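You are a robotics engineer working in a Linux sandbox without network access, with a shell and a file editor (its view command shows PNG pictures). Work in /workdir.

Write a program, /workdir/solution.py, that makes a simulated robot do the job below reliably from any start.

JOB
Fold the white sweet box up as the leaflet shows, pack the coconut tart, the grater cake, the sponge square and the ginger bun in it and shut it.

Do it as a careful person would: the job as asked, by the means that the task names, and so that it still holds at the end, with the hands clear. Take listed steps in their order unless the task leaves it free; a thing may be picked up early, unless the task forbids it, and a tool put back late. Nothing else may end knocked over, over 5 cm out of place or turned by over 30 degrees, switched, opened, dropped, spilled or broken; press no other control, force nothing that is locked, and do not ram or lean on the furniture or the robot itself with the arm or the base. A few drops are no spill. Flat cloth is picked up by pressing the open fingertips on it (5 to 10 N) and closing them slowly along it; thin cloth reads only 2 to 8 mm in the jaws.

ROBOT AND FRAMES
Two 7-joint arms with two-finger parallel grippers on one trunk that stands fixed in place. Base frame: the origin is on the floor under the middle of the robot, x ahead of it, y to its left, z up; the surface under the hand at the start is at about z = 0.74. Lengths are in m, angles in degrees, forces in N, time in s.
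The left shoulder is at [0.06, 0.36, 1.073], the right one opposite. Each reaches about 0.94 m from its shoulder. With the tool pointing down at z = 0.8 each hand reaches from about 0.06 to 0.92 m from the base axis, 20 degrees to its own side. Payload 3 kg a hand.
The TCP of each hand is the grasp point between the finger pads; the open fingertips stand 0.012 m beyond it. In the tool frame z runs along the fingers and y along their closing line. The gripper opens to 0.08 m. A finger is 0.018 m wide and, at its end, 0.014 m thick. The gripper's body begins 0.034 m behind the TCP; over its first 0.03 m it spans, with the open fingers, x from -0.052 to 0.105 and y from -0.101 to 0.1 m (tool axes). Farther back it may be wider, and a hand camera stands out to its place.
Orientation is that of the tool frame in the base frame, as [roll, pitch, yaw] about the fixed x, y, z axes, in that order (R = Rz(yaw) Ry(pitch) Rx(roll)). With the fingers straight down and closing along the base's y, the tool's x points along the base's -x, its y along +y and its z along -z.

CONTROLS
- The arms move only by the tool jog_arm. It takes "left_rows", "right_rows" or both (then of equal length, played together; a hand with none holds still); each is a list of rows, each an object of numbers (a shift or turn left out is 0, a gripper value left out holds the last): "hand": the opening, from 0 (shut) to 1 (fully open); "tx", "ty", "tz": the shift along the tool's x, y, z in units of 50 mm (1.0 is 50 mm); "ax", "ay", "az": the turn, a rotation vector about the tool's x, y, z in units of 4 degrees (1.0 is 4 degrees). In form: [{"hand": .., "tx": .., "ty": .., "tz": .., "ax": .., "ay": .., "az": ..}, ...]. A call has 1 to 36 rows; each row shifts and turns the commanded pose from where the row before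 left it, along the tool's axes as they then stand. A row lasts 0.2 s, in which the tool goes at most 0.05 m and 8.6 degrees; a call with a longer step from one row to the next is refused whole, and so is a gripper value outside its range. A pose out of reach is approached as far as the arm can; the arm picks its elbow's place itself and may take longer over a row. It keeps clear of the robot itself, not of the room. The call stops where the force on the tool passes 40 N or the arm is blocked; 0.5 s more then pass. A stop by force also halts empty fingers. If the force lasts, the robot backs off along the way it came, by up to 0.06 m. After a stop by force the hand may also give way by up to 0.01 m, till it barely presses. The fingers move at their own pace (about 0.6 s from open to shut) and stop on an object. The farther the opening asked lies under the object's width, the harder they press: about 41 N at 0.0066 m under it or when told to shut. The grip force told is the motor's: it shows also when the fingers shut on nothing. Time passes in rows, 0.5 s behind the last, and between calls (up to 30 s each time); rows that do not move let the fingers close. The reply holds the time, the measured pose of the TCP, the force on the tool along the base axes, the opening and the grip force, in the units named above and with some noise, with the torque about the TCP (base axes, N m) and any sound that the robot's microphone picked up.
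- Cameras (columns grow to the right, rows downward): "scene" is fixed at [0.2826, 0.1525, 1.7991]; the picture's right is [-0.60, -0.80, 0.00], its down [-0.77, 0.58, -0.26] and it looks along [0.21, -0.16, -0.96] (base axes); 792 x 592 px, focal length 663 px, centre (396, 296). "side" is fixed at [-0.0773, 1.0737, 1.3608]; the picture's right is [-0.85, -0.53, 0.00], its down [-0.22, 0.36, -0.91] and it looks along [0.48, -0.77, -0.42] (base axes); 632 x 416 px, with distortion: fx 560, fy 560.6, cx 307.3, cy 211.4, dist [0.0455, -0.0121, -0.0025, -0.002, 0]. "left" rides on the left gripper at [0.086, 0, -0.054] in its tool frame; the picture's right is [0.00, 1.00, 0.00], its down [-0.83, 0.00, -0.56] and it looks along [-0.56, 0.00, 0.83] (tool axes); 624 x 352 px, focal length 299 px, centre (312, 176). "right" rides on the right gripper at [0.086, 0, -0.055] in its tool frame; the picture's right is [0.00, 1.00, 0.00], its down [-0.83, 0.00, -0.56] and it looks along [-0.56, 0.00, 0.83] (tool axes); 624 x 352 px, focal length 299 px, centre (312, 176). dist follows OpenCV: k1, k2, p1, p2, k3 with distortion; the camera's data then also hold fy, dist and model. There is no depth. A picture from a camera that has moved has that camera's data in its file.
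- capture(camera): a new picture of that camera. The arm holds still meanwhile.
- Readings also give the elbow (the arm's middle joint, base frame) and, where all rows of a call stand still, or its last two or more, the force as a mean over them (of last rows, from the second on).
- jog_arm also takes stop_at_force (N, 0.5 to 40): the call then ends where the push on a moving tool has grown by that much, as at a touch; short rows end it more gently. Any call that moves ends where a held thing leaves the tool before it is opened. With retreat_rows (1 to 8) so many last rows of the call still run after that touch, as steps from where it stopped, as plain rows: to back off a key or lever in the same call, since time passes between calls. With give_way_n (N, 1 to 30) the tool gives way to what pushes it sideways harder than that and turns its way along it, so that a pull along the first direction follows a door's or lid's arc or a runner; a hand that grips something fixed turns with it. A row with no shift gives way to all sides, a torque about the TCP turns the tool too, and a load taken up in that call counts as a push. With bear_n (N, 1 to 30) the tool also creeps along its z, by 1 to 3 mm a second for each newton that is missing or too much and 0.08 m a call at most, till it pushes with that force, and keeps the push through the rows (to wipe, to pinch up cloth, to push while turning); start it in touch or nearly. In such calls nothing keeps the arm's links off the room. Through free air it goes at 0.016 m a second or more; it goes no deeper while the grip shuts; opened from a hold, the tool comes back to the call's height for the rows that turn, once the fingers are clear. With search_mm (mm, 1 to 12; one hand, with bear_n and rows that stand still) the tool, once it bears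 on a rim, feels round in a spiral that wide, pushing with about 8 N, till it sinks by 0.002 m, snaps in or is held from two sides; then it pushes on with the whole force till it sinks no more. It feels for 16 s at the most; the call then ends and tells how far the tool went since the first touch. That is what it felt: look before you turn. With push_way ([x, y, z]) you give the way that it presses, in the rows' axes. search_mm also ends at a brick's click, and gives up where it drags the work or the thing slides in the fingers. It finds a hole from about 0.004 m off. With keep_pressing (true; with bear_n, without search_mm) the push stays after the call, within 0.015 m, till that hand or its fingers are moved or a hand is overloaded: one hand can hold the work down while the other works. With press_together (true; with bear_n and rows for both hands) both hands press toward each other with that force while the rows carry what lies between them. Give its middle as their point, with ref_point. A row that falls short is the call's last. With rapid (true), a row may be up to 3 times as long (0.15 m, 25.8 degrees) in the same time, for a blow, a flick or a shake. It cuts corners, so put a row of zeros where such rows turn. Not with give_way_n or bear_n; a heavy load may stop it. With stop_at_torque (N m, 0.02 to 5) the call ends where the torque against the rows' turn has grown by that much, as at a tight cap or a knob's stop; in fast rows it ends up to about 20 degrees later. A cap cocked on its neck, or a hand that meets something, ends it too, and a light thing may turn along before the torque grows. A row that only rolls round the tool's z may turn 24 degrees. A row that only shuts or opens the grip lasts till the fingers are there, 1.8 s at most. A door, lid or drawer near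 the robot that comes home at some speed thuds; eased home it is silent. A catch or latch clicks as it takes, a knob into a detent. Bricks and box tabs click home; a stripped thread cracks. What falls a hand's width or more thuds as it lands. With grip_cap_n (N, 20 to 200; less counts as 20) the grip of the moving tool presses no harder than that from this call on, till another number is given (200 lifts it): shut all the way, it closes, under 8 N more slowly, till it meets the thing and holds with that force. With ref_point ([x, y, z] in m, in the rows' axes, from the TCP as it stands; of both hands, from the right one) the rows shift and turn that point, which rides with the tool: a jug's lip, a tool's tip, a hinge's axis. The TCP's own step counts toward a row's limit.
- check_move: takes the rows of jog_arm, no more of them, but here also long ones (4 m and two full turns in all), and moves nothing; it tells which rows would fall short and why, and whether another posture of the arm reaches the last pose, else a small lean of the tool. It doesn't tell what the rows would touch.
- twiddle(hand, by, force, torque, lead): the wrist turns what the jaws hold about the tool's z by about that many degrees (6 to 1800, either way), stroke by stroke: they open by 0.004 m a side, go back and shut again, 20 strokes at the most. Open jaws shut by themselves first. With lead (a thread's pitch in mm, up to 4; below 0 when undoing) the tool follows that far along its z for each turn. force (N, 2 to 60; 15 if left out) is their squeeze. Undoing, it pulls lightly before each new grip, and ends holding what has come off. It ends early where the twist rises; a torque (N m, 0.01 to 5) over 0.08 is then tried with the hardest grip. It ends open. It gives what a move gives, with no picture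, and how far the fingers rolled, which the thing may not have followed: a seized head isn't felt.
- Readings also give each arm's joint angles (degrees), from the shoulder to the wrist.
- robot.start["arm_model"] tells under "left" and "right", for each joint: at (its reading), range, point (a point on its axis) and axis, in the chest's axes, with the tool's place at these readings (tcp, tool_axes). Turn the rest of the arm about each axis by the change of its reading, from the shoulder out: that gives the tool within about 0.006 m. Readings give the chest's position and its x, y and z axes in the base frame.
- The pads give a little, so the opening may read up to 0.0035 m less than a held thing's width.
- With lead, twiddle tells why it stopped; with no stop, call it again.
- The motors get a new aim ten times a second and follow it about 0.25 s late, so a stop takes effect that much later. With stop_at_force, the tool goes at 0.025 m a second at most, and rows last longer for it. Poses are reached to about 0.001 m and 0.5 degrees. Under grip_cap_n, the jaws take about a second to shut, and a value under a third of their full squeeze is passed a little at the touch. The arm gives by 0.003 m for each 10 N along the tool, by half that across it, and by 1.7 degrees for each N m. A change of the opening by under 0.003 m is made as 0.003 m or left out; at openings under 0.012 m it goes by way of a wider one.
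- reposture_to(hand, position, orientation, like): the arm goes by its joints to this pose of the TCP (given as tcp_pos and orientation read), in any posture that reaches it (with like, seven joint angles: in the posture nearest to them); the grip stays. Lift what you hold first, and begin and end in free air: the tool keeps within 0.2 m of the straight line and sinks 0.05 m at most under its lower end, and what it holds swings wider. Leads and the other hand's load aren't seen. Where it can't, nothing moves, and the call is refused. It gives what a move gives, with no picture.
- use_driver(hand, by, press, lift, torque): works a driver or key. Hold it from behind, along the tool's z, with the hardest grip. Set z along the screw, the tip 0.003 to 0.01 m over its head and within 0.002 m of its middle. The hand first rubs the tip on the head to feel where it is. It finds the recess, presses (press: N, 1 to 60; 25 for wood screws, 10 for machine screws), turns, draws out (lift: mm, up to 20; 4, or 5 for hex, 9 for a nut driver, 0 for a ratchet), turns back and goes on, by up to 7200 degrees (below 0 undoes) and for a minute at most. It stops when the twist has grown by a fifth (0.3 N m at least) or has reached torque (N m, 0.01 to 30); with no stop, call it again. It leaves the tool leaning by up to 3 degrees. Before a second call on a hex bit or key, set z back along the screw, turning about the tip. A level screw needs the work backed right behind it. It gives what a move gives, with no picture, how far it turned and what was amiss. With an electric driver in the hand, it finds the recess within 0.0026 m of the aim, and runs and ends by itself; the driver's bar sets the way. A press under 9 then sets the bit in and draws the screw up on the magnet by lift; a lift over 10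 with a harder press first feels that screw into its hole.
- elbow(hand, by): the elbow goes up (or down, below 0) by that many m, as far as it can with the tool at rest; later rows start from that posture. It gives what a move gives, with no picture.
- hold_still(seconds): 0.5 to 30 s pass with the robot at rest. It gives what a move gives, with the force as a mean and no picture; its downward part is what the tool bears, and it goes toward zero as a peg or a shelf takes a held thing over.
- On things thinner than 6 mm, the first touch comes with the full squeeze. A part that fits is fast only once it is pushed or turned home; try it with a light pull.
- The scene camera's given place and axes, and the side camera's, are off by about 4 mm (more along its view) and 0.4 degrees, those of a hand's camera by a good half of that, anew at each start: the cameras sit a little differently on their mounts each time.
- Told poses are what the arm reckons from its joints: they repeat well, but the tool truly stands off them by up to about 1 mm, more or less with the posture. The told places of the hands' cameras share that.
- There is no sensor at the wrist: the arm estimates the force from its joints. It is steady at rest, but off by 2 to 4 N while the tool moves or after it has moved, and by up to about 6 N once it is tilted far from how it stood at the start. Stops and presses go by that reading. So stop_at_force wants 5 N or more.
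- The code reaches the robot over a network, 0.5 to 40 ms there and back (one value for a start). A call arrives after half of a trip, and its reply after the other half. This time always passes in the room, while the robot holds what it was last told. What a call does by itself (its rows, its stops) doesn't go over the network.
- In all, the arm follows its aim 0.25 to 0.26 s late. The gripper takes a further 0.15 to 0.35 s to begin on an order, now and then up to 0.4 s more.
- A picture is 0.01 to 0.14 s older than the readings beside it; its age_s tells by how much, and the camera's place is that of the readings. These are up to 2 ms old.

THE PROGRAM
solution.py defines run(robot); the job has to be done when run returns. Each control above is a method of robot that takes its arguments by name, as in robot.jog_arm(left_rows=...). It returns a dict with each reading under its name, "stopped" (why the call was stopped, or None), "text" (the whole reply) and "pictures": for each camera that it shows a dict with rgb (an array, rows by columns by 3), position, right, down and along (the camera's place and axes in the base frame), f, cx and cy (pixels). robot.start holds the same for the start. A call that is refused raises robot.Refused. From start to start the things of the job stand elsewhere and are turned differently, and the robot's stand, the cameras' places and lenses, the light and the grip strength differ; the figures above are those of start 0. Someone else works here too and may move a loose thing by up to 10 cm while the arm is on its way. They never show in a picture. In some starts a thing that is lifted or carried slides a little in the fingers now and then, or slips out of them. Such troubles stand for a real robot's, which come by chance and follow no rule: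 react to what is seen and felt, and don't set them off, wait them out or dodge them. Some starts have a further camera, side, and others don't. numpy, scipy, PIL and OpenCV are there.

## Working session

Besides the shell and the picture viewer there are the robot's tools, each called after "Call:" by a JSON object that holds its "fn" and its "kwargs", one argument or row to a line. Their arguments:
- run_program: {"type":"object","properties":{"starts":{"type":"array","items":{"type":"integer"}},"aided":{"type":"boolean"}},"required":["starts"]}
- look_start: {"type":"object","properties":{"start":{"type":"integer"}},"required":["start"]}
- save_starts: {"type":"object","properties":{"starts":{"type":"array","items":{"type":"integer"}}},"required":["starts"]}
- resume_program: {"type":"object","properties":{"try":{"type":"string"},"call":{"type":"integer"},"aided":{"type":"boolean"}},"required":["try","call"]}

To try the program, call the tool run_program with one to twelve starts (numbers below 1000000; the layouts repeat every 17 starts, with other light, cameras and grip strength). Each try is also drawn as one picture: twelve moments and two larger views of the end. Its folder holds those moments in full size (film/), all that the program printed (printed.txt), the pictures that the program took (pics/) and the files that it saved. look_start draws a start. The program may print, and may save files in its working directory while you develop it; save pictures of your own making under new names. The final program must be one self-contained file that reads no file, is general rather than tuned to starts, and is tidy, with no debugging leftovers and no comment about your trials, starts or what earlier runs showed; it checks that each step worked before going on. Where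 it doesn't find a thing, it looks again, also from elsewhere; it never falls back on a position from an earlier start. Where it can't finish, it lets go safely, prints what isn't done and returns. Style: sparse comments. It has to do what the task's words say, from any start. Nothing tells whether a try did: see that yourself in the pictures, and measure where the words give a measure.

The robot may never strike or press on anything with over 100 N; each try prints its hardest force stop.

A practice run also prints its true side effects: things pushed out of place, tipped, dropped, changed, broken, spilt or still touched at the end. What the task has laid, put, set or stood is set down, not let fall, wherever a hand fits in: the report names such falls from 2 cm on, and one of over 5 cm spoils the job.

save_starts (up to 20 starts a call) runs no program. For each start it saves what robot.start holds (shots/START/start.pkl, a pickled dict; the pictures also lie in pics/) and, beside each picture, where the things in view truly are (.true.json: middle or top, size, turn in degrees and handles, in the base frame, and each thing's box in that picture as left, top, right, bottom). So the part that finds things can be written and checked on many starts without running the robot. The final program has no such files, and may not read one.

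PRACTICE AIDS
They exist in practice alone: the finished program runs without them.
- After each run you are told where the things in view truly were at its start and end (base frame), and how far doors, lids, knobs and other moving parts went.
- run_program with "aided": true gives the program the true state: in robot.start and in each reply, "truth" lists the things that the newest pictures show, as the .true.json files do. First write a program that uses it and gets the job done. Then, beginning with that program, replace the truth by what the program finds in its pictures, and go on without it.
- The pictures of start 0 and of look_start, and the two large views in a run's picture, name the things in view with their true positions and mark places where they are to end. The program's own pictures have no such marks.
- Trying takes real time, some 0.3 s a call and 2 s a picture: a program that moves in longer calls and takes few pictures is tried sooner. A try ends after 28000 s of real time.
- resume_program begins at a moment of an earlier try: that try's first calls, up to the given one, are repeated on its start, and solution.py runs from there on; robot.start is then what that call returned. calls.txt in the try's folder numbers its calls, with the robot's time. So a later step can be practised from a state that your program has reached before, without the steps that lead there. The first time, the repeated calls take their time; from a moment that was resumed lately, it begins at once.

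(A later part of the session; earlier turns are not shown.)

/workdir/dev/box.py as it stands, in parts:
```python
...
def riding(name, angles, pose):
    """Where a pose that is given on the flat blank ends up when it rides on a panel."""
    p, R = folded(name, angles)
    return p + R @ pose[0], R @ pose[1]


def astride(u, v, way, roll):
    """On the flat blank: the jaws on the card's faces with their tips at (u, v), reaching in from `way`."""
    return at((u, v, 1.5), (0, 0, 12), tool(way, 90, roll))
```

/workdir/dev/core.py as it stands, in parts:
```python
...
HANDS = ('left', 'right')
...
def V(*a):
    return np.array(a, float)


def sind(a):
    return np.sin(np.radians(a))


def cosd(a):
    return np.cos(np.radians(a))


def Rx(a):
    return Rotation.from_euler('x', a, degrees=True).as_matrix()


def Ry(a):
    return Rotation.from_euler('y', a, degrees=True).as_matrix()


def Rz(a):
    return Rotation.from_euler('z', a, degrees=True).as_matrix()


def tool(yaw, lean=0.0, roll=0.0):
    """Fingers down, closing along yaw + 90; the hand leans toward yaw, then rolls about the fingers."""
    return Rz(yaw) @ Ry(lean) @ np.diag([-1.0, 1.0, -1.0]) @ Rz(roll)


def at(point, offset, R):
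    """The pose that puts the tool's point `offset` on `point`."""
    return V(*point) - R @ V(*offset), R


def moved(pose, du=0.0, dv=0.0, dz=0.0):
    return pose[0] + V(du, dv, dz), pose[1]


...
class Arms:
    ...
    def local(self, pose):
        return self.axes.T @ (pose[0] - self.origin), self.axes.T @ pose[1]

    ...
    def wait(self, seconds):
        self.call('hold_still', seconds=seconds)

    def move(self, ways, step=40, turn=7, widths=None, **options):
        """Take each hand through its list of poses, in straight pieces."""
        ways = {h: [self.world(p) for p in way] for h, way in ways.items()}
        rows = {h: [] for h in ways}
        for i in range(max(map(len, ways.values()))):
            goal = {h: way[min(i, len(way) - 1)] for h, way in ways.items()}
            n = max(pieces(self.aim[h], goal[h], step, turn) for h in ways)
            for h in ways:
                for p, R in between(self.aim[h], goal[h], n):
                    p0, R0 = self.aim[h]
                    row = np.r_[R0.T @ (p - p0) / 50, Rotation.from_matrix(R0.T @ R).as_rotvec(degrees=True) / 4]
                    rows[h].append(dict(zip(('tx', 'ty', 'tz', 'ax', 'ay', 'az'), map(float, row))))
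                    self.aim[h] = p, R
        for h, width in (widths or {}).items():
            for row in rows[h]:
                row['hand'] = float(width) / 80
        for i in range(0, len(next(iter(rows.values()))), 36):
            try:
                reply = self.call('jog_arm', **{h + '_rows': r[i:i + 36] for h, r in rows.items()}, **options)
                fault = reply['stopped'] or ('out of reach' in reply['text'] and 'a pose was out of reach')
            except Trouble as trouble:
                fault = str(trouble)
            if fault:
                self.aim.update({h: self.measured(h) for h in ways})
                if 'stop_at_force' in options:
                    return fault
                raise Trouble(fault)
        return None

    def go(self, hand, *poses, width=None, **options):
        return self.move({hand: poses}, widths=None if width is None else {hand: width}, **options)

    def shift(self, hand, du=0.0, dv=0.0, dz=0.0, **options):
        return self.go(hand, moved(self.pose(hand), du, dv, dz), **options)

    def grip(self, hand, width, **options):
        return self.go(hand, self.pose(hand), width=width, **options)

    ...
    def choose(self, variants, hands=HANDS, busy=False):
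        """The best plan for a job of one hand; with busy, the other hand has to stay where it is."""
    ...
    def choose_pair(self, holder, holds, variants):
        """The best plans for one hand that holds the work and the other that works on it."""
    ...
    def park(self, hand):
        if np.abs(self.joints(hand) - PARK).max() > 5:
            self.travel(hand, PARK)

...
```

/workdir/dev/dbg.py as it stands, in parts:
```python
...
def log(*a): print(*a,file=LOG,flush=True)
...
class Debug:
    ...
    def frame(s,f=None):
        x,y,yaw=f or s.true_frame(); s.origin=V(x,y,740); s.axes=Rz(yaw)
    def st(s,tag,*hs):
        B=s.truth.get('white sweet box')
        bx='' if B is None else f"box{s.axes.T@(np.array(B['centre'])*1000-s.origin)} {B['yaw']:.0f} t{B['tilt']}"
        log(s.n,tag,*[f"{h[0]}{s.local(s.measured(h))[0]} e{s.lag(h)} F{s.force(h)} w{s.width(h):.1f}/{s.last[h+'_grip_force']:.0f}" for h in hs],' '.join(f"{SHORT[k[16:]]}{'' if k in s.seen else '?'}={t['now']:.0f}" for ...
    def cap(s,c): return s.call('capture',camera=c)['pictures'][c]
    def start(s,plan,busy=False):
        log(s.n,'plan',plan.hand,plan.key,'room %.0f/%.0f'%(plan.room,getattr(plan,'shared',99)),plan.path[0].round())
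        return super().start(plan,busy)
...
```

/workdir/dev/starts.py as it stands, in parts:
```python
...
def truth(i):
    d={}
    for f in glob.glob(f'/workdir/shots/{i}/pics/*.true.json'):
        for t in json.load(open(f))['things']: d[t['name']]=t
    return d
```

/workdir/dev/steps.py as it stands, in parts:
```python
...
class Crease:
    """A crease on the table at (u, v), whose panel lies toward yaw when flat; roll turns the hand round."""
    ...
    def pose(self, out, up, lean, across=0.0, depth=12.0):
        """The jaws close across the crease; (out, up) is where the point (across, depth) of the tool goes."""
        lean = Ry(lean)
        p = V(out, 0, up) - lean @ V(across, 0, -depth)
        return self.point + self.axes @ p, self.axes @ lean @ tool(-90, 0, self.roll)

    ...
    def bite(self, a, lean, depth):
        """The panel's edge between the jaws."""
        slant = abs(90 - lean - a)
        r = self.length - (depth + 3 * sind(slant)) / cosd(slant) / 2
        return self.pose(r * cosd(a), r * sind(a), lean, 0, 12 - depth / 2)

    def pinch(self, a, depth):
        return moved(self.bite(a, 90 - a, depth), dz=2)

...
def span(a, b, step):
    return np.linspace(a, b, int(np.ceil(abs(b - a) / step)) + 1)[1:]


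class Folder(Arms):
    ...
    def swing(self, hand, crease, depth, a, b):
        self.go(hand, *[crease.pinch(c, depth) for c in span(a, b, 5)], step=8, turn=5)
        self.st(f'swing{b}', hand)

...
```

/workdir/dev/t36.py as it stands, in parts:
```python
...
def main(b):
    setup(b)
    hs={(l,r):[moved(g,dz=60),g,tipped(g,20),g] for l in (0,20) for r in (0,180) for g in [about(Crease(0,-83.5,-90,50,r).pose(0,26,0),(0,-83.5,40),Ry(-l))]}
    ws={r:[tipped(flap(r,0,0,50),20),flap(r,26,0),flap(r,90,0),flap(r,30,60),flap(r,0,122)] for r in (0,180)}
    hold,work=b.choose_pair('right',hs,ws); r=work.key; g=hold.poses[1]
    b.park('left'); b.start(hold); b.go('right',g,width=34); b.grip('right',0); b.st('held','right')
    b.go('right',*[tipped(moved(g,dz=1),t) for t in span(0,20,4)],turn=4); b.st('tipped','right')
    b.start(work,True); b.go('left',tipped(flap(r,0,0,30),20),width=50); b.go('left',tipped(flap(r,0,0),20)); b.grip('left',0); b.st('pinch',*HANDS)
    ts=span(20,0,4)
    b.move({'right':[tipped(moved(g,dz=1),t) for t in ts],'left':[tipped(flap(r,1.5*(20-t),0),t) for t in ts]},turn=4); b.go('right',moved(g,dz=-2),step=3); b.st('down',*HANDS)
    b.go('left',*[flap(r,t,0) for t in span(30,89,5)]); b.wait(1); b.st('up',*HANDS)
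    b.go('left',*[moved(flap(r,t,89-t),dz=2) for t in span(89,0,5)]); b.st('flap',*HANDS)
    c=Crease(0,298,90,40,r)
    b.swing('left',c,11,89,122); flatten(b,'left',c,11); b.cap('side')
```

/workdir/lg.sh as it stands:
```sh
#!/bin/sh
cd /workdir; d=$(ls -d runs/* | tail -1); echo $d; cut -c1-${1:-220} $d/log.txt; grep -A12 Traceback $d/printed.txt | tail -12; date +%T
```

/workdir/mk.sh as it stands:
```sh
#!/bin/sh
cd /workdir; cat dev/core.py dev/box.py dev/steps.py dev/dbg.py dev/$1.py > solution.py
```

Call:
{"fn": "resume_program", "kwargs": {
  "try": "053_start3",
  "call": 180,
  "aided": true
}}

```text
start 3: the program ran to its end; ended at 321 s after 4 calls; force stops 1, the hardest at 40 N; side effects: sweet box roll is still touched; picture: runs/059_start3/film.png
truly, at the start (base frame, m): white sweet box middle [0.5, 0.208, 0.741], turned -7.0 degrees; coconut tart middle [0.635, -0.133, 0.762], turned 162.0 degrees; white sweet box inside top [0.501, 0.21, 0.743], turned -7.0 degrees; grater cake middle [0.609, -0.211, 0.762], turned 166.0 degrees; sponge square middle [0.583, -0.288, 0.762], turned 157.0 degrees; ginger bun middle [0.557, -0.366, 0.762], turned 162.0 degrees; cooling board middle [0.596, -0.249, 0.746], turned 162.0 degrees; white sweet box right side middle [0.606, 0.195, 0.741], turned to 0.0 degrees (shut 90.0, open 0.0); white sweet box right back ear middle [0.62, 0.304, 0.741], turned to 0.0 degrees (shut 90.0, open 0.0); white sweet box right front ear middle [0.592, 0.083, 0.741], turned to -0.0 degrees (shut 90.0, open 0.0); leaflet middle [0.872, 0.054, 0.873], turned -83.0 degrees; white sweet box back wall middle [0.514, 0.318, 0.741], turned to -0.0 degrees (shut 90.0, open 0.0); white sweet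 box front wall middle [0.486, 0.098, 0.741], turned to -0.0 degrees (shut 90.0, open 0.0); white sweet box wall top middle [0.483, 0.07, 0.741], turned to -0.0 degrees (shut 90.0, open 0.0); white sweet box right lid wing middle [0.623, 0.415, 0.741], turned to 0.0 degrees (shut 90.0, open 0.0); white sweet box inner wall middle [0.48, 0.043, 0.741], turned to 0.0 degrees (shut 90.0, open 0.0)
truly, at the end (base frame, m): white sweet box middle [0.497, 0.211, 0.742], turned -6.0 degrees; coconut tart middle [0.635, -0.133, 0.762], turned 162.0 degrees; white sweet box inside top [0.497, 0.212, 0.743], turned -6.0 degrees; grater cake middle [0.609, -0.211, 0.762], turned 166.0 degrees; sponge square middle [0.583, -0.288, 0.762], turned 157.0 degrees; ginger bun middle [0.557, -0.366, 0.762], turned 162.0 degrees; white sweet box wall top middle [0.488, 0.128, 0.791], turned to 87.6 degrees (shut 90.0, open 0.0); white sweet box inner wall middle [0.489, 0.131, 0.767], turned to 91.6 degrees (shut 90.0, open 0.0); white sweet box front wall middle [0.488, 0.124, 0.766], turned to 89.4 degrees (shut 90.0, open 0.0); white sweet box right front ear middle [0.541, 0.122, 0.766], turned to 89.6 degrees (shut 90.0, open 0.0); white sweet box left front ear middle [0.436, 0.133, 0.766], turned to 89.6 degrees (shut 90.0, open 0.0); white sweet box right side middle [0.579, 0.202, 0.766], turned to 89.1 degrees (shut 90.0, open 0.0); white sweet box left side middle [0.416, 0.219, 0.766], turned to 89.1 degrees (shut 90.0, open 0.0); white sweet box right back ear middle [0.561, 0.292, 0.766], turned to 81.4 degrees (shut 90.0, open 0.0); white sweet box left back ear middle [0.452, 0.303, 0.766], turned to 81.5 degrees (shut 90.0, open 0.0); white sweet box back wall middle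 [0.509, 0.321, 0.742], turned to -0.2 degrees (shut 90.0, open 0.0)
truly, parts that move: white sweet box right side turns from 90 (shut) to 0 (open) degrees: 0 at the start, 0 to 89.1 on the way, 89.1 at the end; white sweet box right back ear turns from 90 (shut) to 0 (open) degrees: 0 at the start, 0 to 81.4 on the way, 81.4 at the end; white sweet box right front ear turns from 90 (shut) to 0 (open) degrees: -0 at the start, -0 to 89.9 on the way, 89.6 at the end; white sweet box back wall turns from 90 (shut) to 0 (open) degrees: -0 at the start, -0.2 to -0 on the way, -0.2 at the end; white sweet box front wall turns from 90 (shut) to 0 (open) degrees: -0 at the start, -0 to 90.4 on the way, 89.4 at the end; white sweet box wall top turns from 90 (shut) to 0 (open) degrees: -0 at the start, -0 to 87.6 on the way, 87.6 at the end; white sweet box right lid wing turns from 90 (shut) to 0 (open) degrees: 0 at the start, 0 to 0 on the way, 0 at the end; white sweet box inner wall turns from 90 (shut) to 0 (open) degrees: 0 at the start, 0 to 101.1 on the way, 91.6 at the end
```

```bash
cd /workdir && ./lg.sh 400 | sed -E 's/([LR][BFS]|WT|IW|FW)\??=[0-9]* //g'
```

```text
runs/059_start3
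2 plan right (0, 0) room 67/11 [  36.   36.   14.  104.  -13.   41. -117.]
4 jog_arm TEXT [] STOP stopped in row 2 (right hand): the force on the tool passed its limit at 40 N (the readings are from after the stop); the commanded pose is now the measured one
TROUBLE stopped in row 2 (right hand): the force on the tool passed its limit at 40 N (the readings are from after the stop); the commanded pose is now the measured one
4 halt l[-47.1 454.4 335.6] e[-0.1  0.4 -0.3] F[1.6 1.2 0.1] w70.0/0 r[  1.3 -84.   63.8] e[0. 0. 0.] F[2.7 0.4 0. ] w10.9/0 box[-0.1  1.   2. ] -6 t0
07:49:47
```

```bash
cd /workdir && sed -i "s/b.start(hold); b.go('right',g,width=34)/b.start(hold); b.grip('right',34); b.go('right',g)/; s/b.start(work,True); b.go('left',tipped(flap(r,0,0,30),20),width=50)/b.start(work,True); b.grip('left',50); b.go('left',tipped(flap(r,0,0,30),20))/" dev/t36.py && ./mk.sh t36
```

```text
(no output)
```

Call:
{"fn": "resume_program", "kwargs": {
  "try": "053_start3",
  "call": 180,
  "aided": true
}}

```text
start 3: the program ran to its end; ended at 356 s after 25 calls; force stops 0; side effects: sweet box front is still touched; sweet box inner is still touched; picture: runs/060_start3/film.png
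truly, at the start (base frame, m): white sweet box middle [0.5, 0.208, 0.741], turned -7.0 degrees; coconut tart middle [0.635, -0.133, 0.762], turned 162.0 degrees; white sweet box inside top [0.501, 0.21, 0.743], turned -7.0 degrees; grater cake middle [0.609, -0.211, 0.762], turned 166.0 degrees; sponge square middle [0.583, -0.288, 0.762], turned 157.0 degrees; ginger bun middle [0.557, -0.366, 0.762], turned 162.0 degrees; cooling board middle [0.596, -0.249, 0.746], turned 162.0 degrees; white sweet box right side middle [0.606, 0.195, 0.741], turned to 0.0 degrees (shut 90.0, open 0.0); white sweet box right back ear middle [0.62, 0.304, 0.741], turned to 0.0 degrees (shut 90.0, open 0.0); white sweet box right front ear middle [0.592, 0.083, 0.741], turned to -0.0 degrees (shut 90.0, open 0.0); leaflet middle [0.872, 0.054, 0.873], turned -83.0 degrees; white sweet box back wall middle [0.514, 0.318, 0.741], turned to -0.0 degrees (shut 90.0, open 0.0); white sweet box front wall middle [0.486, 0.098, 0.741], turned to -0.0 degrees (shut 90.0, open 0.0); white sweet box wall top middle [0.483, 0.07, 0.741], turned to -0.0 degrees (shut 90.0, open 0.0); white sweet box right lid wing middle [0.623, 0.415, 0.741], turned to 0.0 degrees (shut 90.0, open 0.0); white sweet box inner wall middle [0.48, 0.043, 0.741], turned to 0.0 degrees (shut 90.0, open 0.0)
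truly, at the end (base frame, m): white sweet box middle [0.497, 0.211, 0.742], turned -6.0 degrees; coconut tart middle [0.635, -0.133, 0.762], turned 162.0 degrees; white sweet box inside top [0.498, 0.213, 0.743], turned -6.0 degrees; grater cake middle [0.609, -0.211, 0.762], turned 166.0 degrees; sponge square middle [0.583, -0.288, 0.762], turned 157.0 degrees; ginger bun middle [0.557, -0.366, 0.762], turned 162.0 degrees; white sweet box wall top middle [0.489, 0.128, 0.791], turned to 82.2 degrees (shut 90.0, open 0.0); white sweet box inner wall middle [0.489, 0.131, 0.767], turned to 98.3 degrees (shut 90.0, open 0.0); white sweet box front wall middle [0.488, 0.125, 0.766], turned to 89.7 degrees (shut 90.0, open 0.0); white sweet box right front ear middle [0.541, 0.122, 0.767], turned to 89.6 degrees (shut 90.0, open 0.0); white sweet box left front ear middle [0.436, 0.133, 0.767], turned to 89.6 degrees (shut 90.0, open 0.0); white sweet box lid flap middle [0.528, 0.497, 0.795], turned to 100.3 degrees (shut 90.0, open 0.0); white sweet box right side middle [0.579, 0.202, 0.766], turned to 88.9 degrees (shut 90.0, open 0.0); white sweet box left side middle [0.416, 0.219, 0.766], turned to 88.9 degrees (shut 90.0, open 0.0); white sweet box lid middle [0.52, 0.425, 0.761], turned to 6.5 degrees (shut 90.0, open 0.0); white sweet box left lid wing middle [0.425, 0.438, 0.762], turned to 1.1 degrees (shut 90.0, open 0.0)
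truly, parts that move: white sweet box right side turns from 90 (shut) to 0 (open) degrees: 0 at the start, 0 to 89 on the way, 88.9 at the end; white sweet box right back ear turns from 90 (shut) to 0 (open) degrees: 0 at the start, 0 to 81.4 on the way, 81.4 at the end; white sweet box right front ear turns from 90 (shut) to 0 (open) degrees: -0 at the start, -0 to 90 on the way, 89.6 at the end; white sweet box back wall turns from 90 (shut) to 0 (open) degrees: -0 at the start, -2.7 to -0 on the way, -2.7 at the end; white sweet box front wall turns from 90 (shut) to 0 (open) degrees: -0 at the start, -0 to 90.5 on the way, 89.7 at the end; white sweet box wall top turns from 90 (shut) to 0 (open) degrees: -0 at the start, -0 to 83.2 on the way, 82.2 at the end; white sweet box right lid wing turns from 90 (shut) to 0 (open) degrees: 0 at the start, 0 to 0.7 on the way, 0.7 at the end; white sweet box inner wall turns from 90 (shut) to 0 (open) degrees: 0 at the start, 0 to 101.1 on the way, 98.3 at the end
```

```bash
cd /workdir && ./lg.sh 400 | sed -E 's/([LR][BFS]|WT|IW|FW)\??=[0-9]* //g'
```

```text
runs/060_start3
2 plan right (0, 0) room 67/11 [  36.   36.   14.  104.  -13.   41. -117.]
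6 held r[  0.3 -83.1  39.4] e[ 0.3  0.4 -0.1] F[1.3 2.8 1.3] w9.2/44 box[0. 0. 2.] -6 t0
7 tipped r[  0.3 -96.8  40. ] e[0.3 0.8 0.4] F[2.3 4.1 1.1] w9.2/44 BW=-3 box[-0.5 -5.1 32. ] -6 t19
7 plan left 0 room 16/11 [-70.  45.  35.  99.  25.  93. -48.]
12 pinch l[ -0.6 313.  147.5] e[-0.6  0.3  0. ] F[ 1.7 -1.1  1.4] w2.3/44 r[  0.2 -97.1  39.4] e[ 0.2  0.5 -0.2] F[1.8 1.9 0. ] w9.2/44 BW?=-3 box[-0.4 -6.1 31. ] -6 t20
14 down l[  0.2 306.5 127.8] e[0.2 1.3 0.1] F[0.3 1.6 1.8] w2.3/44 r[  0.7 -83.2  39.5] e[0.7 0.3 2. ] F[ 1.  -1.9  3.1] w9.2/44 BW?=-3 LID=14 FL=-2 box[-0.1  1.   3. ] -6 t1
16 up l[  0.6  92.1 253.4] e[ 0.6  1.2 -0.6] F[-0.6  3.2 -1.3] w2.0/44 r[  0.8 -82.7  39.5] e[0.8 0.8 2. ] F[3.  0.2 2.5] w9.2/44 BW?=-3 LID=38 FL=-7 box[0.8 2.1 5. ] -6 t2
17 flap l[ -0.2 300.4  45.3] e[-0.2  1.7  0.8] F[0.8 1.1 1.2] w2.0/44 r[  0.7 -82.5  39.4] e[0.7 1.  1.9] F[3.  2.8 3.7] w9.2/44 BW?=-3 FL=88 box[-0.1  1.   1. ] -6 t0
18 swing122 l[  0.6 277.6  39.7] e[0.6 1.3 1.4] F[ 1.3  2.3 -0.9] w2.0/44 BW?=-3 FL=121 box[1.  0.1 2. ] -6 t0
19 opened l[ -0.  272.7  33.4] e[-0.   1.1  1. ] F[1.3 1.9 0.9] w14.2/2 BW?=-3 FL=122 box[1.  0.1 1. ] -6 t0
20 upright l[  0.4 276.9  36. ] e[0.4 1.3 0.9] F[2.5 3.3 3.1] w14.2/1 BW?=-3 FL=126 box[1.  0.1 1. ] -6 t0
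22 flat l[  0.1 264.6  18.3] e[0.1 1.9 2.3] F[1.3 5.1 6.4] w14.2/2 BW?=-3 FL=172 box[0. 0. 1.] -6 t0
24 rel l[ -0.5 272.2 125.1] e[-0.5  0.7  0. ] F[ 2.7  1.  -0.1] w13.9/0 BW?=-3 LID=6 FL=100 box[0.9 1.1 1. ] -6 t0
07:51:14
```

```bash
cd /workdir && cat > dev/t37.py <<'EOF'
def setup(b):
    b.frame(); b.fixtures=[(V(872,54,873)+Rz(7)@V(-11,0,-9),Rz(7)@Ry(26.8),V(20,210,150))]
    b.clutter=[(b.origin,b.axes,V(130,340,60))]
def about(pose,point,R): return V(*point)+R@(pose[0]-V(*point)),R@pose[1]
def tipped(pose,t): return about(pose,(0,-88,0),Rx(t))
def flatten(b,h,c,depth,a=122,top=170):
    r=c.length-depth
    def spot(t,lean,push,w=14): return c.pose(r*cosd(t)+1.5*sind(t),r*sind(t)-1.5*cosd(t)-push,lean,w/2)
    b.go(h,spot(a,90-a,1),width=14,step=3)
    b.go(h,spot(a+3,0,3),*[spot(t,0,4) for t in span(a+3,top,6)],step=5); b.wait(4); b.st('flat',h)
    b.go(h,*[spot(t,0,0) for t in span(top,135,12)],step=6); b.shift(h,dz=90,step=15); b.st('rel',h)
def main(b):
    setup(b); g=moved(b.pose('right'),dz=-0); h='left'
    for s in (1,-1):
        W=lambda r: Crease(77*s,235,90-90*s,41,r)
        work=b.choose({r:[moved(tipped(c.bite(0,25,11),8),dz=80),tipped(c.bite(0,25,11),8),c.pinch(65,11),c.pinch(122,11),c.pose(-30,5,0)] for r in (0,180) for c in [W(r)]},(h,),True)
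        b.start(work,True); c=W(work.key); b.grip(h,40)
        b.go('right',*[tipped(moved(g,dz=1),t) for t in span(0,8,4)],turn=4); b.st('tipped','right')
        p=tipped(c.bite(0,25,11),8)
        b.go(h,moved(p,3*s,0,50),moved(p,3*s),p,step=15); b.st('astride',h); b.cap('left')
        b.grip(h,0); b.st('shut',*HANDS); b.cap('side')
        b.move({'right':[moved(g,dz=0)],h:[c.pinch(65,11)]},step=6,turn=2); b.st('down',*HANDS)
        b.swing(h,c,11,65,122); flatten(b,h,c,11)
    b.cap('side')
EOF
./mk.sh t37
```

```text
(no output)
```

Call:
{"fn": "resume_program", "kwargs": {
  "try": "060_start3",
  "call": 204,
  "aided": true
}}

```text
start 3: the program ran to its end; ended at 378 s after 13 calls; force stops 0; side effects: sweet box front is still touched; sweet box inner is still touched; sweet box right dust is still touched; picture: runs/061_start3/film.png
truly, at the start (base frame, m): white sweet box middle [0.5, 0.208, 0.741], turned -7.0 degrees; coconut tart middle [0.635, -0.133, 0.762], turned 162.0 degrees; white sweet box inside top [0.501, 0.21, 0.743], turned -7.0 degrees; grater cake middle [0.609, -0.211, 0.762], turned 166.0 degrees; sponge square middle [0.583, -0.288, 0.762], turned 157.0 degrees; ginger bun middle [0.557, -0.366, 0.762], turned 162.0 degrees; cooling board middle [0.596, -0.249, 0.746], turned 162.0 degrees; white sweet box right side middle [0.606, 0.195, 0.741], turned to 0.0 degrees (shut 90.0, open 0.0); white sweet box right back ear middle [0.62, 0.304, 0.741], turned to 0.0 degrees (shut 90.0, open 0.0); white sweet box right front ear middle [0.592, 0.083, 0.741], turned to -0.0 degrees (shut 90.0, open 0.0); leaflet middle [0.872, 0.054, 0.873], turned -83.0 degrees; white sweet box back wall middle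 [0.514, 0.318, 0.741], turned to -0.0 degrees (shut 90.0, open 0.0); white sweet box front wall middle [0.486, 0.098, 0.741], turned to -0.0 degrees (shut 90.0, open 0.0); white sweet box wall top middle [0.483, 0.07, 0.741], turned to -0.0 degrees (shut 90.0, open 0.0); white sweet box right lid wing middle [0.623, 0.415, 0.741], turned to 0.0 degrees (shut 90.0, open 0.0); white sweet box inner wall middle [0.48, 0.043, 0.741], turned to 0.0 degrees (shut 90.0, open 0.0)
truly, at the end (base frame, m): white sweet box middle [0.491, 0.211, 0.742], turned -3.0 degrees; coconut tart middle [0.635, -0.133, 0.762], turned 162.0 degrees; white sweet box inside top [0.491, 0.213, 0.743], turned -3.0 degrees; grater cake middle [0.609, -0.211, 0.762], turned 166.0 degrees; sponge square middle [0.583, -0.288, 0.762], turned 157.0 degrees; ginger bun middle [0.557, -0.366, 0.762], turned 162.0 degrees; white sweet box wall top middle [0.487, 0.128, 0.791], turned to 82.9 degrees (shut 90.0, open 0.0); white sweet box inner wall middle [0.487, 0.131, 0.767], turned to 97.6 degrees (shut 90.0, open 0.0); white sweet box front wall middle [0.486, 0.124, 0.766], turned to 89.8 degrees (shut 90.0, open 0.0); white sweet box right lid wing middle [0.576, 0.427, 0.76], turned to 100.8 degrees (shut 90.0, open 0.0); white sweet box right front ear middle [0.539, 0.125, 0.767], turned to 89.6 degrees (shut 90.0, open 0.0); white sweet box lid middle [0.503, 0.428, 0.742], turned to 1.0 degrees (shut 90.0, open 0.0); white sweet box lid flap middle [0.507, 0.506, 0.762], turned to 100.1 degrees (shut 90.0, open 0.0); white sweet box right side middle [0.573, 0.207, 0.767], turned to 88.9 degrees (shut 90.0, open 0.0); white sweet box left side middle [0.409, 0.215, 0.767], turned to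 88.9 degrees (shut 90.0, open 0.0); white sweet box back wall middle [0.497, 0.322, 0.742], turned to -1.2 degrees (shut 90.0, open 0.0)
truly, parts that move: white sweet box right side turns from 90 (shut) to 0 (open) degrees: 0 at the start, 0 to 89 on the way, 88.9 at the end; white sweet box right back ear turns from 90 (shut) to 0 (open) degrees: 0 at the start, 0 to 82.2 on the way, 82.1 at the end; white sweet box right front ear turns from 90 (shut) to 0 (open) degrees: -0 at the start, -0 to 90 on the way, 89.6 at the end; white sweet box back wall turns from 90 (shut) to 0 (open) degrees: -0 at the start, -16.1 to 1.8 on the way, -1.2 at the end; white sweet box front wall turns from 90 (shut) to 0 (open) degrees: -0 at the start, -0 to 90.5 on the way, 89.8 at the end; white sweet box wall top turns from 90 (shut) to 0 (open) degrees: -0 at the start, -0 to 83.2 on the way, 82.9 at the end; white sweet box right lid wing turns from 90 (shut) to 0 (open) degrees: 0 at the start, 0 to 136.1 on the way, 100.8 at the end; white sweet box inner wall turns from 90 (shut) to 0 (open) degrees: 0 at the start, 0 to 101.1 on the way, 97.6 at the end
```

```bash
cd /workdir && ./lg.sh 400 | sed -E 's/([LR][BFS]|WT|IW|FW)\??=[0-9]* //g'
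```

```text
runs/061_start3
0 plan left 0 room 43/99 [-53.  55.  63.  98. -52.  90. -67.]
3 tipped r[ -0.9 -89.3  39.3] e[-0.5  0.1 -1.1] F[2.6 5.1 2.6] w9.2/44 FL=100 LID=7 box[-1.8 -2.2 12. ] -6 t7
4 astride l[105.1 230.9  51.8] e[ 0.6  0.1 -0.5] F[ 1.9 -0.1  0.1] w39.9/0 FL=100 LID=4 box[-1.8 -2.2 12. ] -6 t7
6 shut l[103.3 228.9  52. ] e[-1.2 -1.9 -0.3] F[-2.2 -2.1  1.6] w2.6/44 r[  0.3 -89.5  39.5] e[ 0.7 -0.1 -0.9] F[5.2 6.7 3.5] w9.2/44 FL=100 LID=12 RW=59 BW=-16 box[ 1.2 -1.9 11. ] -7 t6
8 down l[ 95.2 236.3  42.5] e[0.5 1.3 0.9] F[1.9 2.  1.5] w2.0/44 r[  0.5 -84.6  39.3] e[ 0.9 -0.9  0.1] F[ 3.2 -1.1  5. ] w9.2/44 FL=100 LID=-5 RW=63 BW=2 box[ 0.1 -1.   3. ] -6 t1
9 swing122 l[ 54.3 235.2  40.4] e[-0.4  0.2  1.3] F[ 3.1 -0.7  3.1] w2.0/44 FL=100 LID=-2 RW=120 box[0. 0. 3.] -6 t1
12 flat l[ 42.3 235.3  28. ] e[ 1.6  0.3 11.8] F[-0.2  2.6 28.3] w16.2/9 FL=100 RW=136 box[-5.  -0.5  2. ] -4 t0
13 jog_arm TEXT [] STOP stopped in row 6 (left hand): the held thing left the tool; the commanded pose is now the measured one
TROUBLE stopped in row 6 (left hand): the held thing left the tool; the commanded pose is now the measured one
13 halt l[ 48.3 235.9  35.7] e[0. 0. 0.] F[1.3 3.3 1.6] w14.2/0 r[ -2.4 -84.   39.5] e[-2.  -0.3  0.3] F[-0.3  1.2 -0.3] w9.2/44 FL=100 RW=101 box[-7.  -0.7  2. ] -3 t0
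07:53:59
```

```bash
cd /workdir && cat > dev/t38.py <<'EOF'
def setup(b):
    b.frame(); b.fixtures=[(V(872,54,873)+Rz(7)@V(-11,0,-9),Rz(7)@Ry(26.8),V(20,210,150))]
    b.clutter=[(b.origin,b.axes,V(130,340,60))]
def about(pose,point,R): return V(*point)+R@(pose[0]-V(*point)),R@pose[1]
def tipped(pose,t): return about(pose,(0,-88,0),Rx(t))
def flatten(b,h,c,depth,a=122,top=170):
    r=c.length-depth
    def spot(t,lean,push,w=16): return c.pose(r*cosd(t)+1.5*sind(t),r*sind(t)-1.5*cosd(t)-push,lean,w/2)
    b.go(h,spot(a,90-a,1),width=16,step=3)
    b.go(h,spot(a+3,0,3),*[spot(t,0,4) for t in span(a+3,top,6)],step=5); b.wait(4); b.st('flat',h)
    b.go(h,*[spot(t,0,0) for t in span(top,135,12)],step=6); b.shift(h,dz=90,step=15); b.st('rel',h)
def flap(r,bw,out=0): return riding('flap',{'back':bw},astride(0,327+out,90,r+90))
def behind(total,r,push=0):
    lean=np.interp(total,(20,50,90,180),(76,60,35,15)); R=tool(90,lean)
    p,P=riding('lid',{'back':min(total,90),'lid':max(0,total-90)},(V(0,135.5+r,push),np.eye(3)))
    return at(p,(9*np.sign(P[:,2]@R[:,0]),0,12),R)
def main(b):
    setup(b); h='left'
    hs={(l,r):[moved(g,dz=60),g,tipped(g,20),g] for l in (0,20) for r in (0,180) for g in [about(Crease(0,-83.5,-90,50,r).pose(0,26,0),(0,-83.5,40),Ry(-l))]}
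    ws={r:[tipped(flap(r,0,50),20),flap(r,26),flap(r,90),flap(r,20)] for r in (0,180)}
    hold,work=b.choose_pair('right',hs,ws); r=work.key; g=hold.poses[1]
    b.park('left'); b.start(hold); b.grip('right',34); b.go('right',g); b.grip('right',0)
    def tip(t): b.go('right',tipped(moved(g,dz=1 if t else -1),t),turn=4)
    tip(20)
    b.start(work,True); b.grip('left',50); b.go('left',tipped(flap(r,0,30),20),tipped(flap(r,0),20)); b.grip('left',0)
    ts=span(20,0,4)
    b.move({'right':[tipped(moved(g,dz=1),t) for t in ts],'left':[tipped(flap(r,1.5*(20-t),1),t) for t in ts]},turn=4); tip(0)
    b.go('left',*[flap(r,t,np.interp(t,(30,60),(1,6))) for t in span(30,91,5)]); b.st('up',*HANDS); b.cap('side'); b.st('up')
    b.go('left',*[flap(r,t,np.interp(t,(30,60),(1,6))) for t in span(91,30,5)]); b.st('back')
    b.move({'right':[tipped(moved(g,dz=1),t) for t in span(0,20,4)],'left':[tipped(flap(r,1.5*(20-t),1),t) for t in span(0,20,4)]},turn=4); b.st('straight'); b.grip(h,80); b.go(h,tipped(flap(r,0,50),20)); b.st('let go'); tip(0); b.st('down')
    for u,v,yaw,L in ((77,235,0,41),(-77,235,180,41),(0,298,90,40)):
        W=lambda r: Crease(u,v,yaw,L,r)
        work=b.choose({r:[moved(tipped(c.bite(0,25,11),8),dz=130),tipped(c.bite(0,25,11),8),c.pinch(65,11),c.pinch(122,11),c.pose(-30,5,0)] for r in (0,180) for c in [W(r)]},(h,),True)
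        b.start(work,True); c=W(work.key); b.grip(h,40); tip(8)
        p=tipped(c.bite(0,25,11),8); o=c.axes[:,0]*3
        b.go(h,moved(p,o[0],o[1],80),moved(p,*o),p,step=15); b.st('astride',h)
        b.grip(h,0); b.st('shut',h)
        b.move({'right':[g],h:[c.pinch(65,11)]},step=6,turn=2); b.st('down',*HANDS)
        b.swing(h,c,11,65,122); flatten(b,h,c,11)
    b.cap('side')
    work=b.choose({0:[moved(behind(24,140),dv=60,dz=-10),behind(24,140),behind(55,140),behind(92,140)]},(h,),True)
    b.start(work,True); b.grip(h,0); tip(18); b.go(h,moved(behind(24,140),dz=-10)); b.st('under',h); tip(0); b.st('on',h)
    b.go(h,*[behind(t,140) for t in span(24,104,6)]); b.wait(3); b.st('raised',*HANDS); b.cap('side')
    b.go(h,*[behind(t,140) for t in span(104,36,8)]); b.st('rest'); b.grip('right',34); b.shift('right',dz=70); b.cap('side'); b.st('rest')
EOF
./mk.sh t38
```

```text
(no output)
```

Call:
{"fn": "resume_program", "kwargs": {
  "try": "053_start3",
  "call": 180,
  "aided": true
}}

```text
start 3: the program ran to its end; ended at 376 s after 32 calls; force stops 0; side effects: sweet box front is still touched; sweet box inner is still touched; sweet box right dust is still touched; picture: runs/062_start3/film.png
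truly, at the start (base frame, m): white sweet box middle [0.5, 0.208, 0.741], turned -7.0 degrees; coconut tart middle [0.635, -0.133, 0.762], turned 162.0 degrees; white sweet box inside top [0.501, 0.21, 0.743], turned -7.0 degrees; grater cake middle [0.609, -0.211, 0.762], turned 166.0 degrees; sponge square middle [0.583, -0.288, 0.762], turned 157.0 degrees; ginger bun middle [0.557, -0.366, 0.762], turned 162.0 degrees; cooling board middle [0.596, -0.249, 0.746], turned 162.0 degrees; white sweet box right side middle [0.606, 0.195, 0.741], turned to 0.0 degrees (shut 90.0, open 0.0); white sweet box right back ear middle [0.62, 0.304, 0.741], turned to 0.0 degrees (shut 90.0, open 0.0); white sweet box right front ear middle [0.592, 0.083, 0.741], turned to -0.0 degrees (shut 90.0, open 0.0); leaflet middle [0.872, 0.054, 0.873], turned -83.0 degrees; white sweet box back wall middle [0.514, 0.318, 0.741], turned to -0.0 degrees (shut 90.0, open 0.0); white sweet box front wall middle [0.486, 0.098, 0.741], turned to -0.0 degrees (shut 90.0, open 0.0); white sweet box wall top middle [0.483, 0.07, 0.741], turned to -0.0 degrees (shut 90.0, open 0.0); white sweet box right lid wing middle [0.623, 0.415, 0.741], turned to 0.0 degrees (shut 90.0, open 0.0); white sweet box inner wall middle [0.48, 0.043, 0.741], turned to 0.0 degrees (shut 90.0, open 0.0)
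truly, at the end (base frame, m): white sweet box middle [0.49, 0.211, 0.742], turned -2.0 degrees; coconut tart middle [0.635, -0.133, 0.762], turned 162.0 degrees; white sweet box inside top [0.49, 0.212, 0.743], turned -2.0 degrees; grater cake middle [0.609, -0.211, 0.762], turned 166.0 degrees; sponge square middle [0.583, -0.288, 0.762], turned 157.0 degrees; ginger bun middle [0.557, -0.366, 0.762], turned 162.0 degrees; white sweet box wall top middle [0.487, 0.127, 0.791], turned to 81.2 degrees (shut 90.0, open 0.0); white sweet box inner wall middle [0.487, 0.13, 0.768], turned to 99.2 degrees (shut 90.0, open 0.0); white sweet box front wall middle [0.487, 0.124, 0.766], turned to 89.6 degrees (shut 90.0, open 0.0); white sweet box right lid wing middle [0.571, 0.429, 0.763], turned to 93.4 degrees (shut 90.0, open 0.0); white sweet box right front ear middle [0.54, 0.126, 0.767], turned to 89.6 degrees (shut 90.0, open 0.0); white sweet box left front ear middle [0.435, 0.129, 0.767], turned to 89.6 degrees (shut 90.0, open 0.0); white sweet box lid middle [0.495, 0.428, 0.744], turned to 2.3 degrees (shut 90.0, open 0.0); white sweet box lid flap middle [0.498, 0.529, 0.747], turned to 1.4 degrees (shut 90.0, open 0.0); white sweet box right side middle [0.572, 0.208, 0.767], turned to 88.9 degrees (shut 90.0, open 0.0); white sweet box left side middle [0.408, 0.213, 0.767], turned to 88.9 degrees (shut 90.0, open 0.0)
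truly, parts that move: white sweet box right side turns from 90 (shut) to 0 (open) degrees: 0 at the start, 0 to 89 on the way, 88.9 at the end; white sweet box right back ear turns from 90 (shut) to 0 (open) degrees: 0 at the start, 0 to 82.3 on the way, 82.2 at the end; white sweet box right front ear turns from 90 (shut) to 0 (open) degrees: -0 at the start, -0 to 90 on the way, 89.6 at the end; white sweet box back wall turns from 90 (shut) to 0 (open) degrees: -0 at the start, -2.7 to -0 on the way, -2.7 at the end; white sweet box front wall turns from 90 (shut) to 0 (open) degrees: -0 at the start, -0 to 90.5 on the way, 89.6 at the end; white sweet box wall top turns from 90 (shut) to 0 (open) degrees: -0 at the start, -0 to 83.3 on the way, 81.2 at the end; white sweet box right lid wing turns from 90 (shut) to 0 (open) degrees: 0 at the start, 0 to 129.3 on the way, 93.4 at the end; white sweet box inner wall turns from 90 (shut) to 0 (open) degrees: 0 at the start, 0 to 101.1 on the way, 99.2 at the end
```

```bash
cd /workdir && ./lg.sh 400 | sed -E 's/([LR][BFS]|WT|IW|FW)\??=[0-9]* //g'
```

```text
runs/062_start3
2 plan right (20, 0) room 59/28 [ 50.  33.  -0. 111. -35.  29. -94.]
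7 plan left 180 room 28/28 [ -99.   88.   79.  100.  -21.   91. -192.]
15 up l[  0.3  81.8 259.7] e[ 0.3 -0.2 -0.3] F[ 1.1  2.6 -1.1] w2.0/44 r[  0.7 -83.5  39.9] e[0.5 0.  1.4] F[3.2 1.  4.7] w9.2/44 BW?=-3 LID=28 FL=-6 box[0.9 1.1 6. ] -6 t3
16 up BW?=-3 LID=28 FL=-6 box[0.9 1.1 6. ] -6 t3
17 back BW?=-3 LID=12 FL=-2 box[1.  0.1 1. ] -6 t0
18 straight BW?=-3 LID=5 FL=-2 box[ 0.6 -6.  30. ] -6 t19
20 let go BW?=-3 LID=7 FL=-2 box[ 0.6 -6.  30. ] -6 t19
21 down BW?=-3 LID?=7 FL=-2 box[ 1.1 -0.9  1. ] -6 t0
21 plan left 0 room 43/99 [-56.  52.  68.  98. -50.  94. -68.]
25 astride l[104.9 231.2  51.7] e[ 0.3  0.4 -0.6] F[ 1.7 -0.   1.6] w39.6/0 BW?=-3 LID=7 FL=-2 box[ 1.1 -0.9 14. ] -6 t7
26 shut l[103.6 229.6  51.8] e[-0.9 -1.3 -0.5] F[-1.1 -2.8  2.9] w2.6/44 BW?=-3 LID=12 RW=60 box[ 4.2 -1.6 12. ] -7 t6
27 down l[ 94.9 236.1  41.4] e[ 0.1  1.1 -0.2] F[2.6 3.6 1.3] w2.3/44 r[  0.9 -83.7  40.2] e[ 0.8 -0.2  0.7] F[ 1.3 -0.5  2.5] w9.2/44 BW?=-3 LID=-4 FL=2 RW=63 box[1.  0.1 4. ] -6 t1
28 swing122 l[ 55.  235.5  39.4] e[0.3 0.5 0.3] F[3.8 2.5 0.2] w2.0/44 BW?=-3 LID=-4 FL=2 RW=121 box[0. 0. 3.] -6 t1
31 flat l[ 42.8 234.4  25.5] e[ 3.1 -0.6  9.3] F[ 4.9  0.7 22.7] w17.5/6 BW?=-3 RW=129 box[-5.1  0.5  2. ] -3 t0
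32 jog_arm TEXT [] STOP stopped in row 4 (left hand): the held thing left the tool; the commanded pose is now the measured one
TROUBLE stopped in row 4 (left hand): the held thing left the tool; the commanded pose is now the measured one
32 halt l[ 44.3 235.4  30.9] e[0. 0. 0.] F[2.2 2.8 1.4] w16.2/1 r[ -1.  -83.6  39.9] e[-1.2 -0.1  0.4] F[ 1.8  0.5 -1.3] w9.6/44 BW?=-3 LID=2 RW=93 box[-7.1  0.3  2. ] -2 t0
07:58:03
```

```bash
cd /workdir && cat > dev/t39.py <<'EOF'
def setup(b):
    b.frame(); b.fixtures=[(V(872,54,873)+Rz(7)@V(-11,0,-9),Rz(7)@Ry(26.8),V(20,210,150))]
    b.clutter=[(b.origin,b.axes,V(130,340,60))]
def main(b):
    b.frame((497,211,-6.2)); h='left'
    def st(t):
        b.st(t,h); log('    pivot',b.local((1000*V(*b.truth['white sweet box right lid wing']['pivot']),np.eye(3)))[0])
    st('start')
    p,R=b.pose(h); tip=p+R@V(0,0,12); hinge=tip-30*V(cosd(122),0,sind(122))
    c=Crease(hinge[0],hinge[1],0,41,0); r=30; a=122
    def spot(t,lean,push,w): return c.pose(r*cosd(t)+1.5*sind(t),r*sind(t)-1.5*cosd(t)-push,lean,w/2)
    b.shift(h,dz=-5,step=3); st('pressed')
    b.go(h,spot(a+2,90-a,4,8),width=8,step=3); st('w8')
    b.go(h,spot(a+5,-18,5,12),width=12,step=3); st('w12')
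    b.go(h,spot(a+12,-5,5,12),step=3); st('134')
    b.go(h,spot(a+22,0,5,16),width=16,step=3); st('144')
    b.go(h,*[spot(t,0,4,16) for t in span(144,170,6)],step=5); b.wait(4); st('flat')
    b.go(h,*[spot(t,0,0,16) for t in span(170,135,12)],step=6); b.shift(h,dz=90,step=15); st('rel')
EOF
./mk.sh t39; tail -6 runs/062_start3/calls.txt
```

```text
207 362.1 s jog_arm
208 365.0 s jog_arm
209 366.1 s jog_arm
210 369.4 s jog_arm
211 373.9 s hold_still
212 375.6 s jog_arm
```

Call:
{"fn": "resume_program", "kwargs": {
  "try": "062_start3",
  "call": 208,
  "aided": true
}}

```text
start 3: the program ran to its end; ended at 378 s after 8 calls; force stops 0; side effects: sweet box front is still touched; sweet box inner is still touched; sweet box right dust is still touched; picture: runs/063_start3/film.png
truly, at the start (base frame, m): white sweet box middle [0.5, 0.208, 0.741], turned -7.0 degrees; coconut tart middle [0.635, -0.133, 0.762], turned 162.0 degrees; white sweet box inside top [0.501, 0.21, 0.743], turned -7.0 degrees; grater cake middle [0.609, -0.211, 0.762], turned 166.0 degrees; sponge square middle [0.583, -0.288, 0.762], turned 157.0 degrees; ginger bun middle [0.557, -0.366, 0.762], turned 162.0 degrees; cooling board middle [0.596, -0.249, 0.746], turned 162.0 degrees; white sweet box right side middle [0.606, 0.195, 0.741], turned to 0.0 degrees (shut 90.0, open 0.0); white sweet box right back ear middle [0.62, 0.304, 0.741], turned to 0.0 degrees (shut 90.0, open 0.0); white sweet box right front ear middle [0.592, 0.083, 0.741], turned to -0.0 degrees (shut 90.0, open 0.0); leaflet middle [0.872, 0.054, 0.873], turned -83.0 degrees; white sweet box back wall middle [0.514, 0.318, 0.741], turned to -0.0 degrees (shut 90.0, open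 0.0); white sweet box front wall middle [0.486, 0.098, 0.741], turned to -0.0 degrees (shut 90.0, open 0.0); white sweet box wall top middle [0.483, 0.07, 0.741], turned to -0.0 degrees (shut 90.0, open 0.0); white sweet box right lid wing middle [0.623, 0.415, 0.741], turned to 0.0 degrees (shut 90.0, open 0.0); white sweet box inner wall middle [0.48, 0.043, 0.741], turned to 0.0 degrees (shut 90.0, open 0.0)
truly, at the end (base frame, m): white sweet box middle [0.493, 0.211, 0.742], turned -3.0 degrees; coconut tart middle [0.635, -0.133, 0.762], turned 162.0 degrees; white sweet box inside top [0.493, 0.213, 0.744], turned -3.0 degrees; grater cake middle [0.609, -0.211, 0.762], turned 166.0 degrees; sponge square middle [0.583, -0.288, 0.762], turned 157.0 degrees; ginger bun middle [0.557, -0.366, 0.762], turned 162.0 degrees; white sweet box wall top middle [0.488, 0.128, 0.791], turned to 81.2 degrees (shut 90.0, open 0.0); white sweet box inner wall middle [0.488, 0.131, 0.768], turned to 99.2 degrees (shut 90.0, open 0.0); white sweet box front wall middle [0.488, 0.125, 0.767], turned to 89.6 degrees (shut 90.0, open 0.0); white sweet box right lid wing middle [0.574, 0.427, 0.761], turned to 111.3 degrees (shut 90.0, open 0.0); white sweet box right front ear middle [0.541, 0.125, 0.767], turned to 89.6 degrees (shut 90.0, open 0.0); white sweet box left front ear middle [0.436, 0.131, 0.767], turned to 89.6 degrees (shut 90.0, open 0.0); white sweet box lid middle [0.504, 0.428, 0.743], turned to 2.1 degrees (shut 90.0, open 0.0); white sweet box lid flap middle [0.509, 0.529, 0.746], turned to 1.4 degrees (shut 90.0, open 0.0); white sweet box right side middle [0.574, 0.207, 0.767], turned to 88.9 degrees (shut 90.0, open 0.0); white sweet box left side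 middle [0.411, 0.215, 0.767], turned to 88.9 degrees (shut 90.0, open 0.0)
truly, parts that move: white sweet box right side turns from 90 (shut) to 0 (open) degrees: 0 at the start, 0 to 89 on the way, 88.9 at the end; white sweet box right back ear turns from 90 (shut) to 0 (open) degrees: 0 at the start, 0 to 82.3 on the way, 82.2 at the end; white sweet box right front ear turns from 90 (shut) to 0 (open) degrees: -0 at the start, -0 to 90 on the way, 89.6 at the end; white sweet box back wall turns from 90 (shut) to 0 (open) degrees: -0 at the start, -2.7 to -0 on the way, -2.7 at the end; white sweet box front wall turns from 90 (shut) to 0 (open) degrees: -0 at the start, -0 to 90.5 on the way, 89.6 at the end; white sweet box wall top turns from 90 (shut) to 0 (open) degrees: -0 at the start, -0 to 83.3 on the way, 81.2 at the end; white sweet box right lid wing turns from 90 (shut) to 0 (open) degrees: 0 at the start, 0 to 134.4 on the way, 111.3 at the end; white sweet box inner wall turns from 90 (shut) to 0 (open) degrees: 0 at the start, 0 to 101.1 on the way, 99.2 at the end
```

```bash
cd /workdir && ./lg.sh 400 | sed -E 's/([LR][BFS]|WT|IW|FW)\??=[0-9]* //g'
```

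```text
runs/063_start3
0 start l[ 54.1 234.4  39.4] e[0. 0. 0.] F[3.7 2.5 0.2] w2.0/44 RW=121 LID=-4 FL=2 box[ 0.1 -1.   3. ] -6 t1
    pivot [ 76.1 216.5   5. ]
1 pressed l[ 54.1 233.8  36.9] e[-0.  -0.6  2.5] F[0.8 1.7 5.4] w2.0/44 RW=122 FL=2 box[ 0.1 -1.   2. ] -6 t0
    pivot [ 76.1 216.5   2. ]
2 w8 l[ 51.1 232.9  33.4] e[ 0.1 -1.7  2.1] F[3.2 2.  3.9] w8.6/2 RW=123 box[ 0.1 -1.   2. ] -6 t0
    pivot [ 75.  217.4   1. ]
3 w12 l[ 50.3 234.5  31.2] e[ 0.2 -0.1  0.3] F[4.6 0.6 4.6] w12.5/2 RW=108 box[-3.  -0.3  2. ] -4 t0
    pivot [ 65.7 219.4   1. ]
4 134 l[ 49.8 235.2  31.7] e[0.2 0.6 1.1] F[4.5 2.4 4. ] w12.5/2 RW=110 box[-3.  -0.3  2. ] -4 t0
    pivot [ 63.6 220.2   1. ]
5 144 l[ 46.5 234.7  30.2] e[1.5 0.1 2.9] F[4.6 4.5 8. ] w16.2/2 RW=119 box[-3.  -0.3  2. ] -3 t0
    pivot [ 63.6 220.2   1. ]
7 flat l[ 41.2 234.8  26.6] e[ 2.1  0.2 10.4] F[ 1.6  3.3 27.2] w17.8/9 RW=134 box[-4.  -0.4  2. ] -3 t0
    pivot [ 62.6 220.    1. ]
8 jog_arm TEXT [] STOP stopped in row 6 (left hand): the held thing left the tool; the commanded pose is now the measured one
TROUBLE stopped in row 6 (left hand): the held thing left the tool; the commanded pose is now the measured one
8 halt l[ 46.  235.2  33.5] e[0. 0. 0.] F[2.9 2.3 1.1] w15.8/2 r[  0.  -83.8  40.1] e[-0.1  0.6  0.1] F[-0.1  1.3 -0.8] w9.2/44 RW=111 LID=2 box[-4.  -0.4  2. ] -3 t0
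08:35:50
```

```bash
cd /workdir && python3 - <<'EOF'
s=open('dev/t39.py').read()
a=s.index("    b.go(h,spot(a+5,-18"); e=s.index("    b.go(h,*[spot(t,0,4,16)")
s=s[:a]+"""    b.go(h,spot(132,-31,5,8),step=3); st('132')
    b.go(h,spot(142,-26,5,8),step=3); st('142')
    b.go(h,spot(150,-12,5,16),width=16,step=3); st('150')
"""+s[e:].replace('span(144,170','span(150,170')
open('dev/t39.py','w').write(s)
EOF
./mk.sh t39
```

```text
(no output)
```

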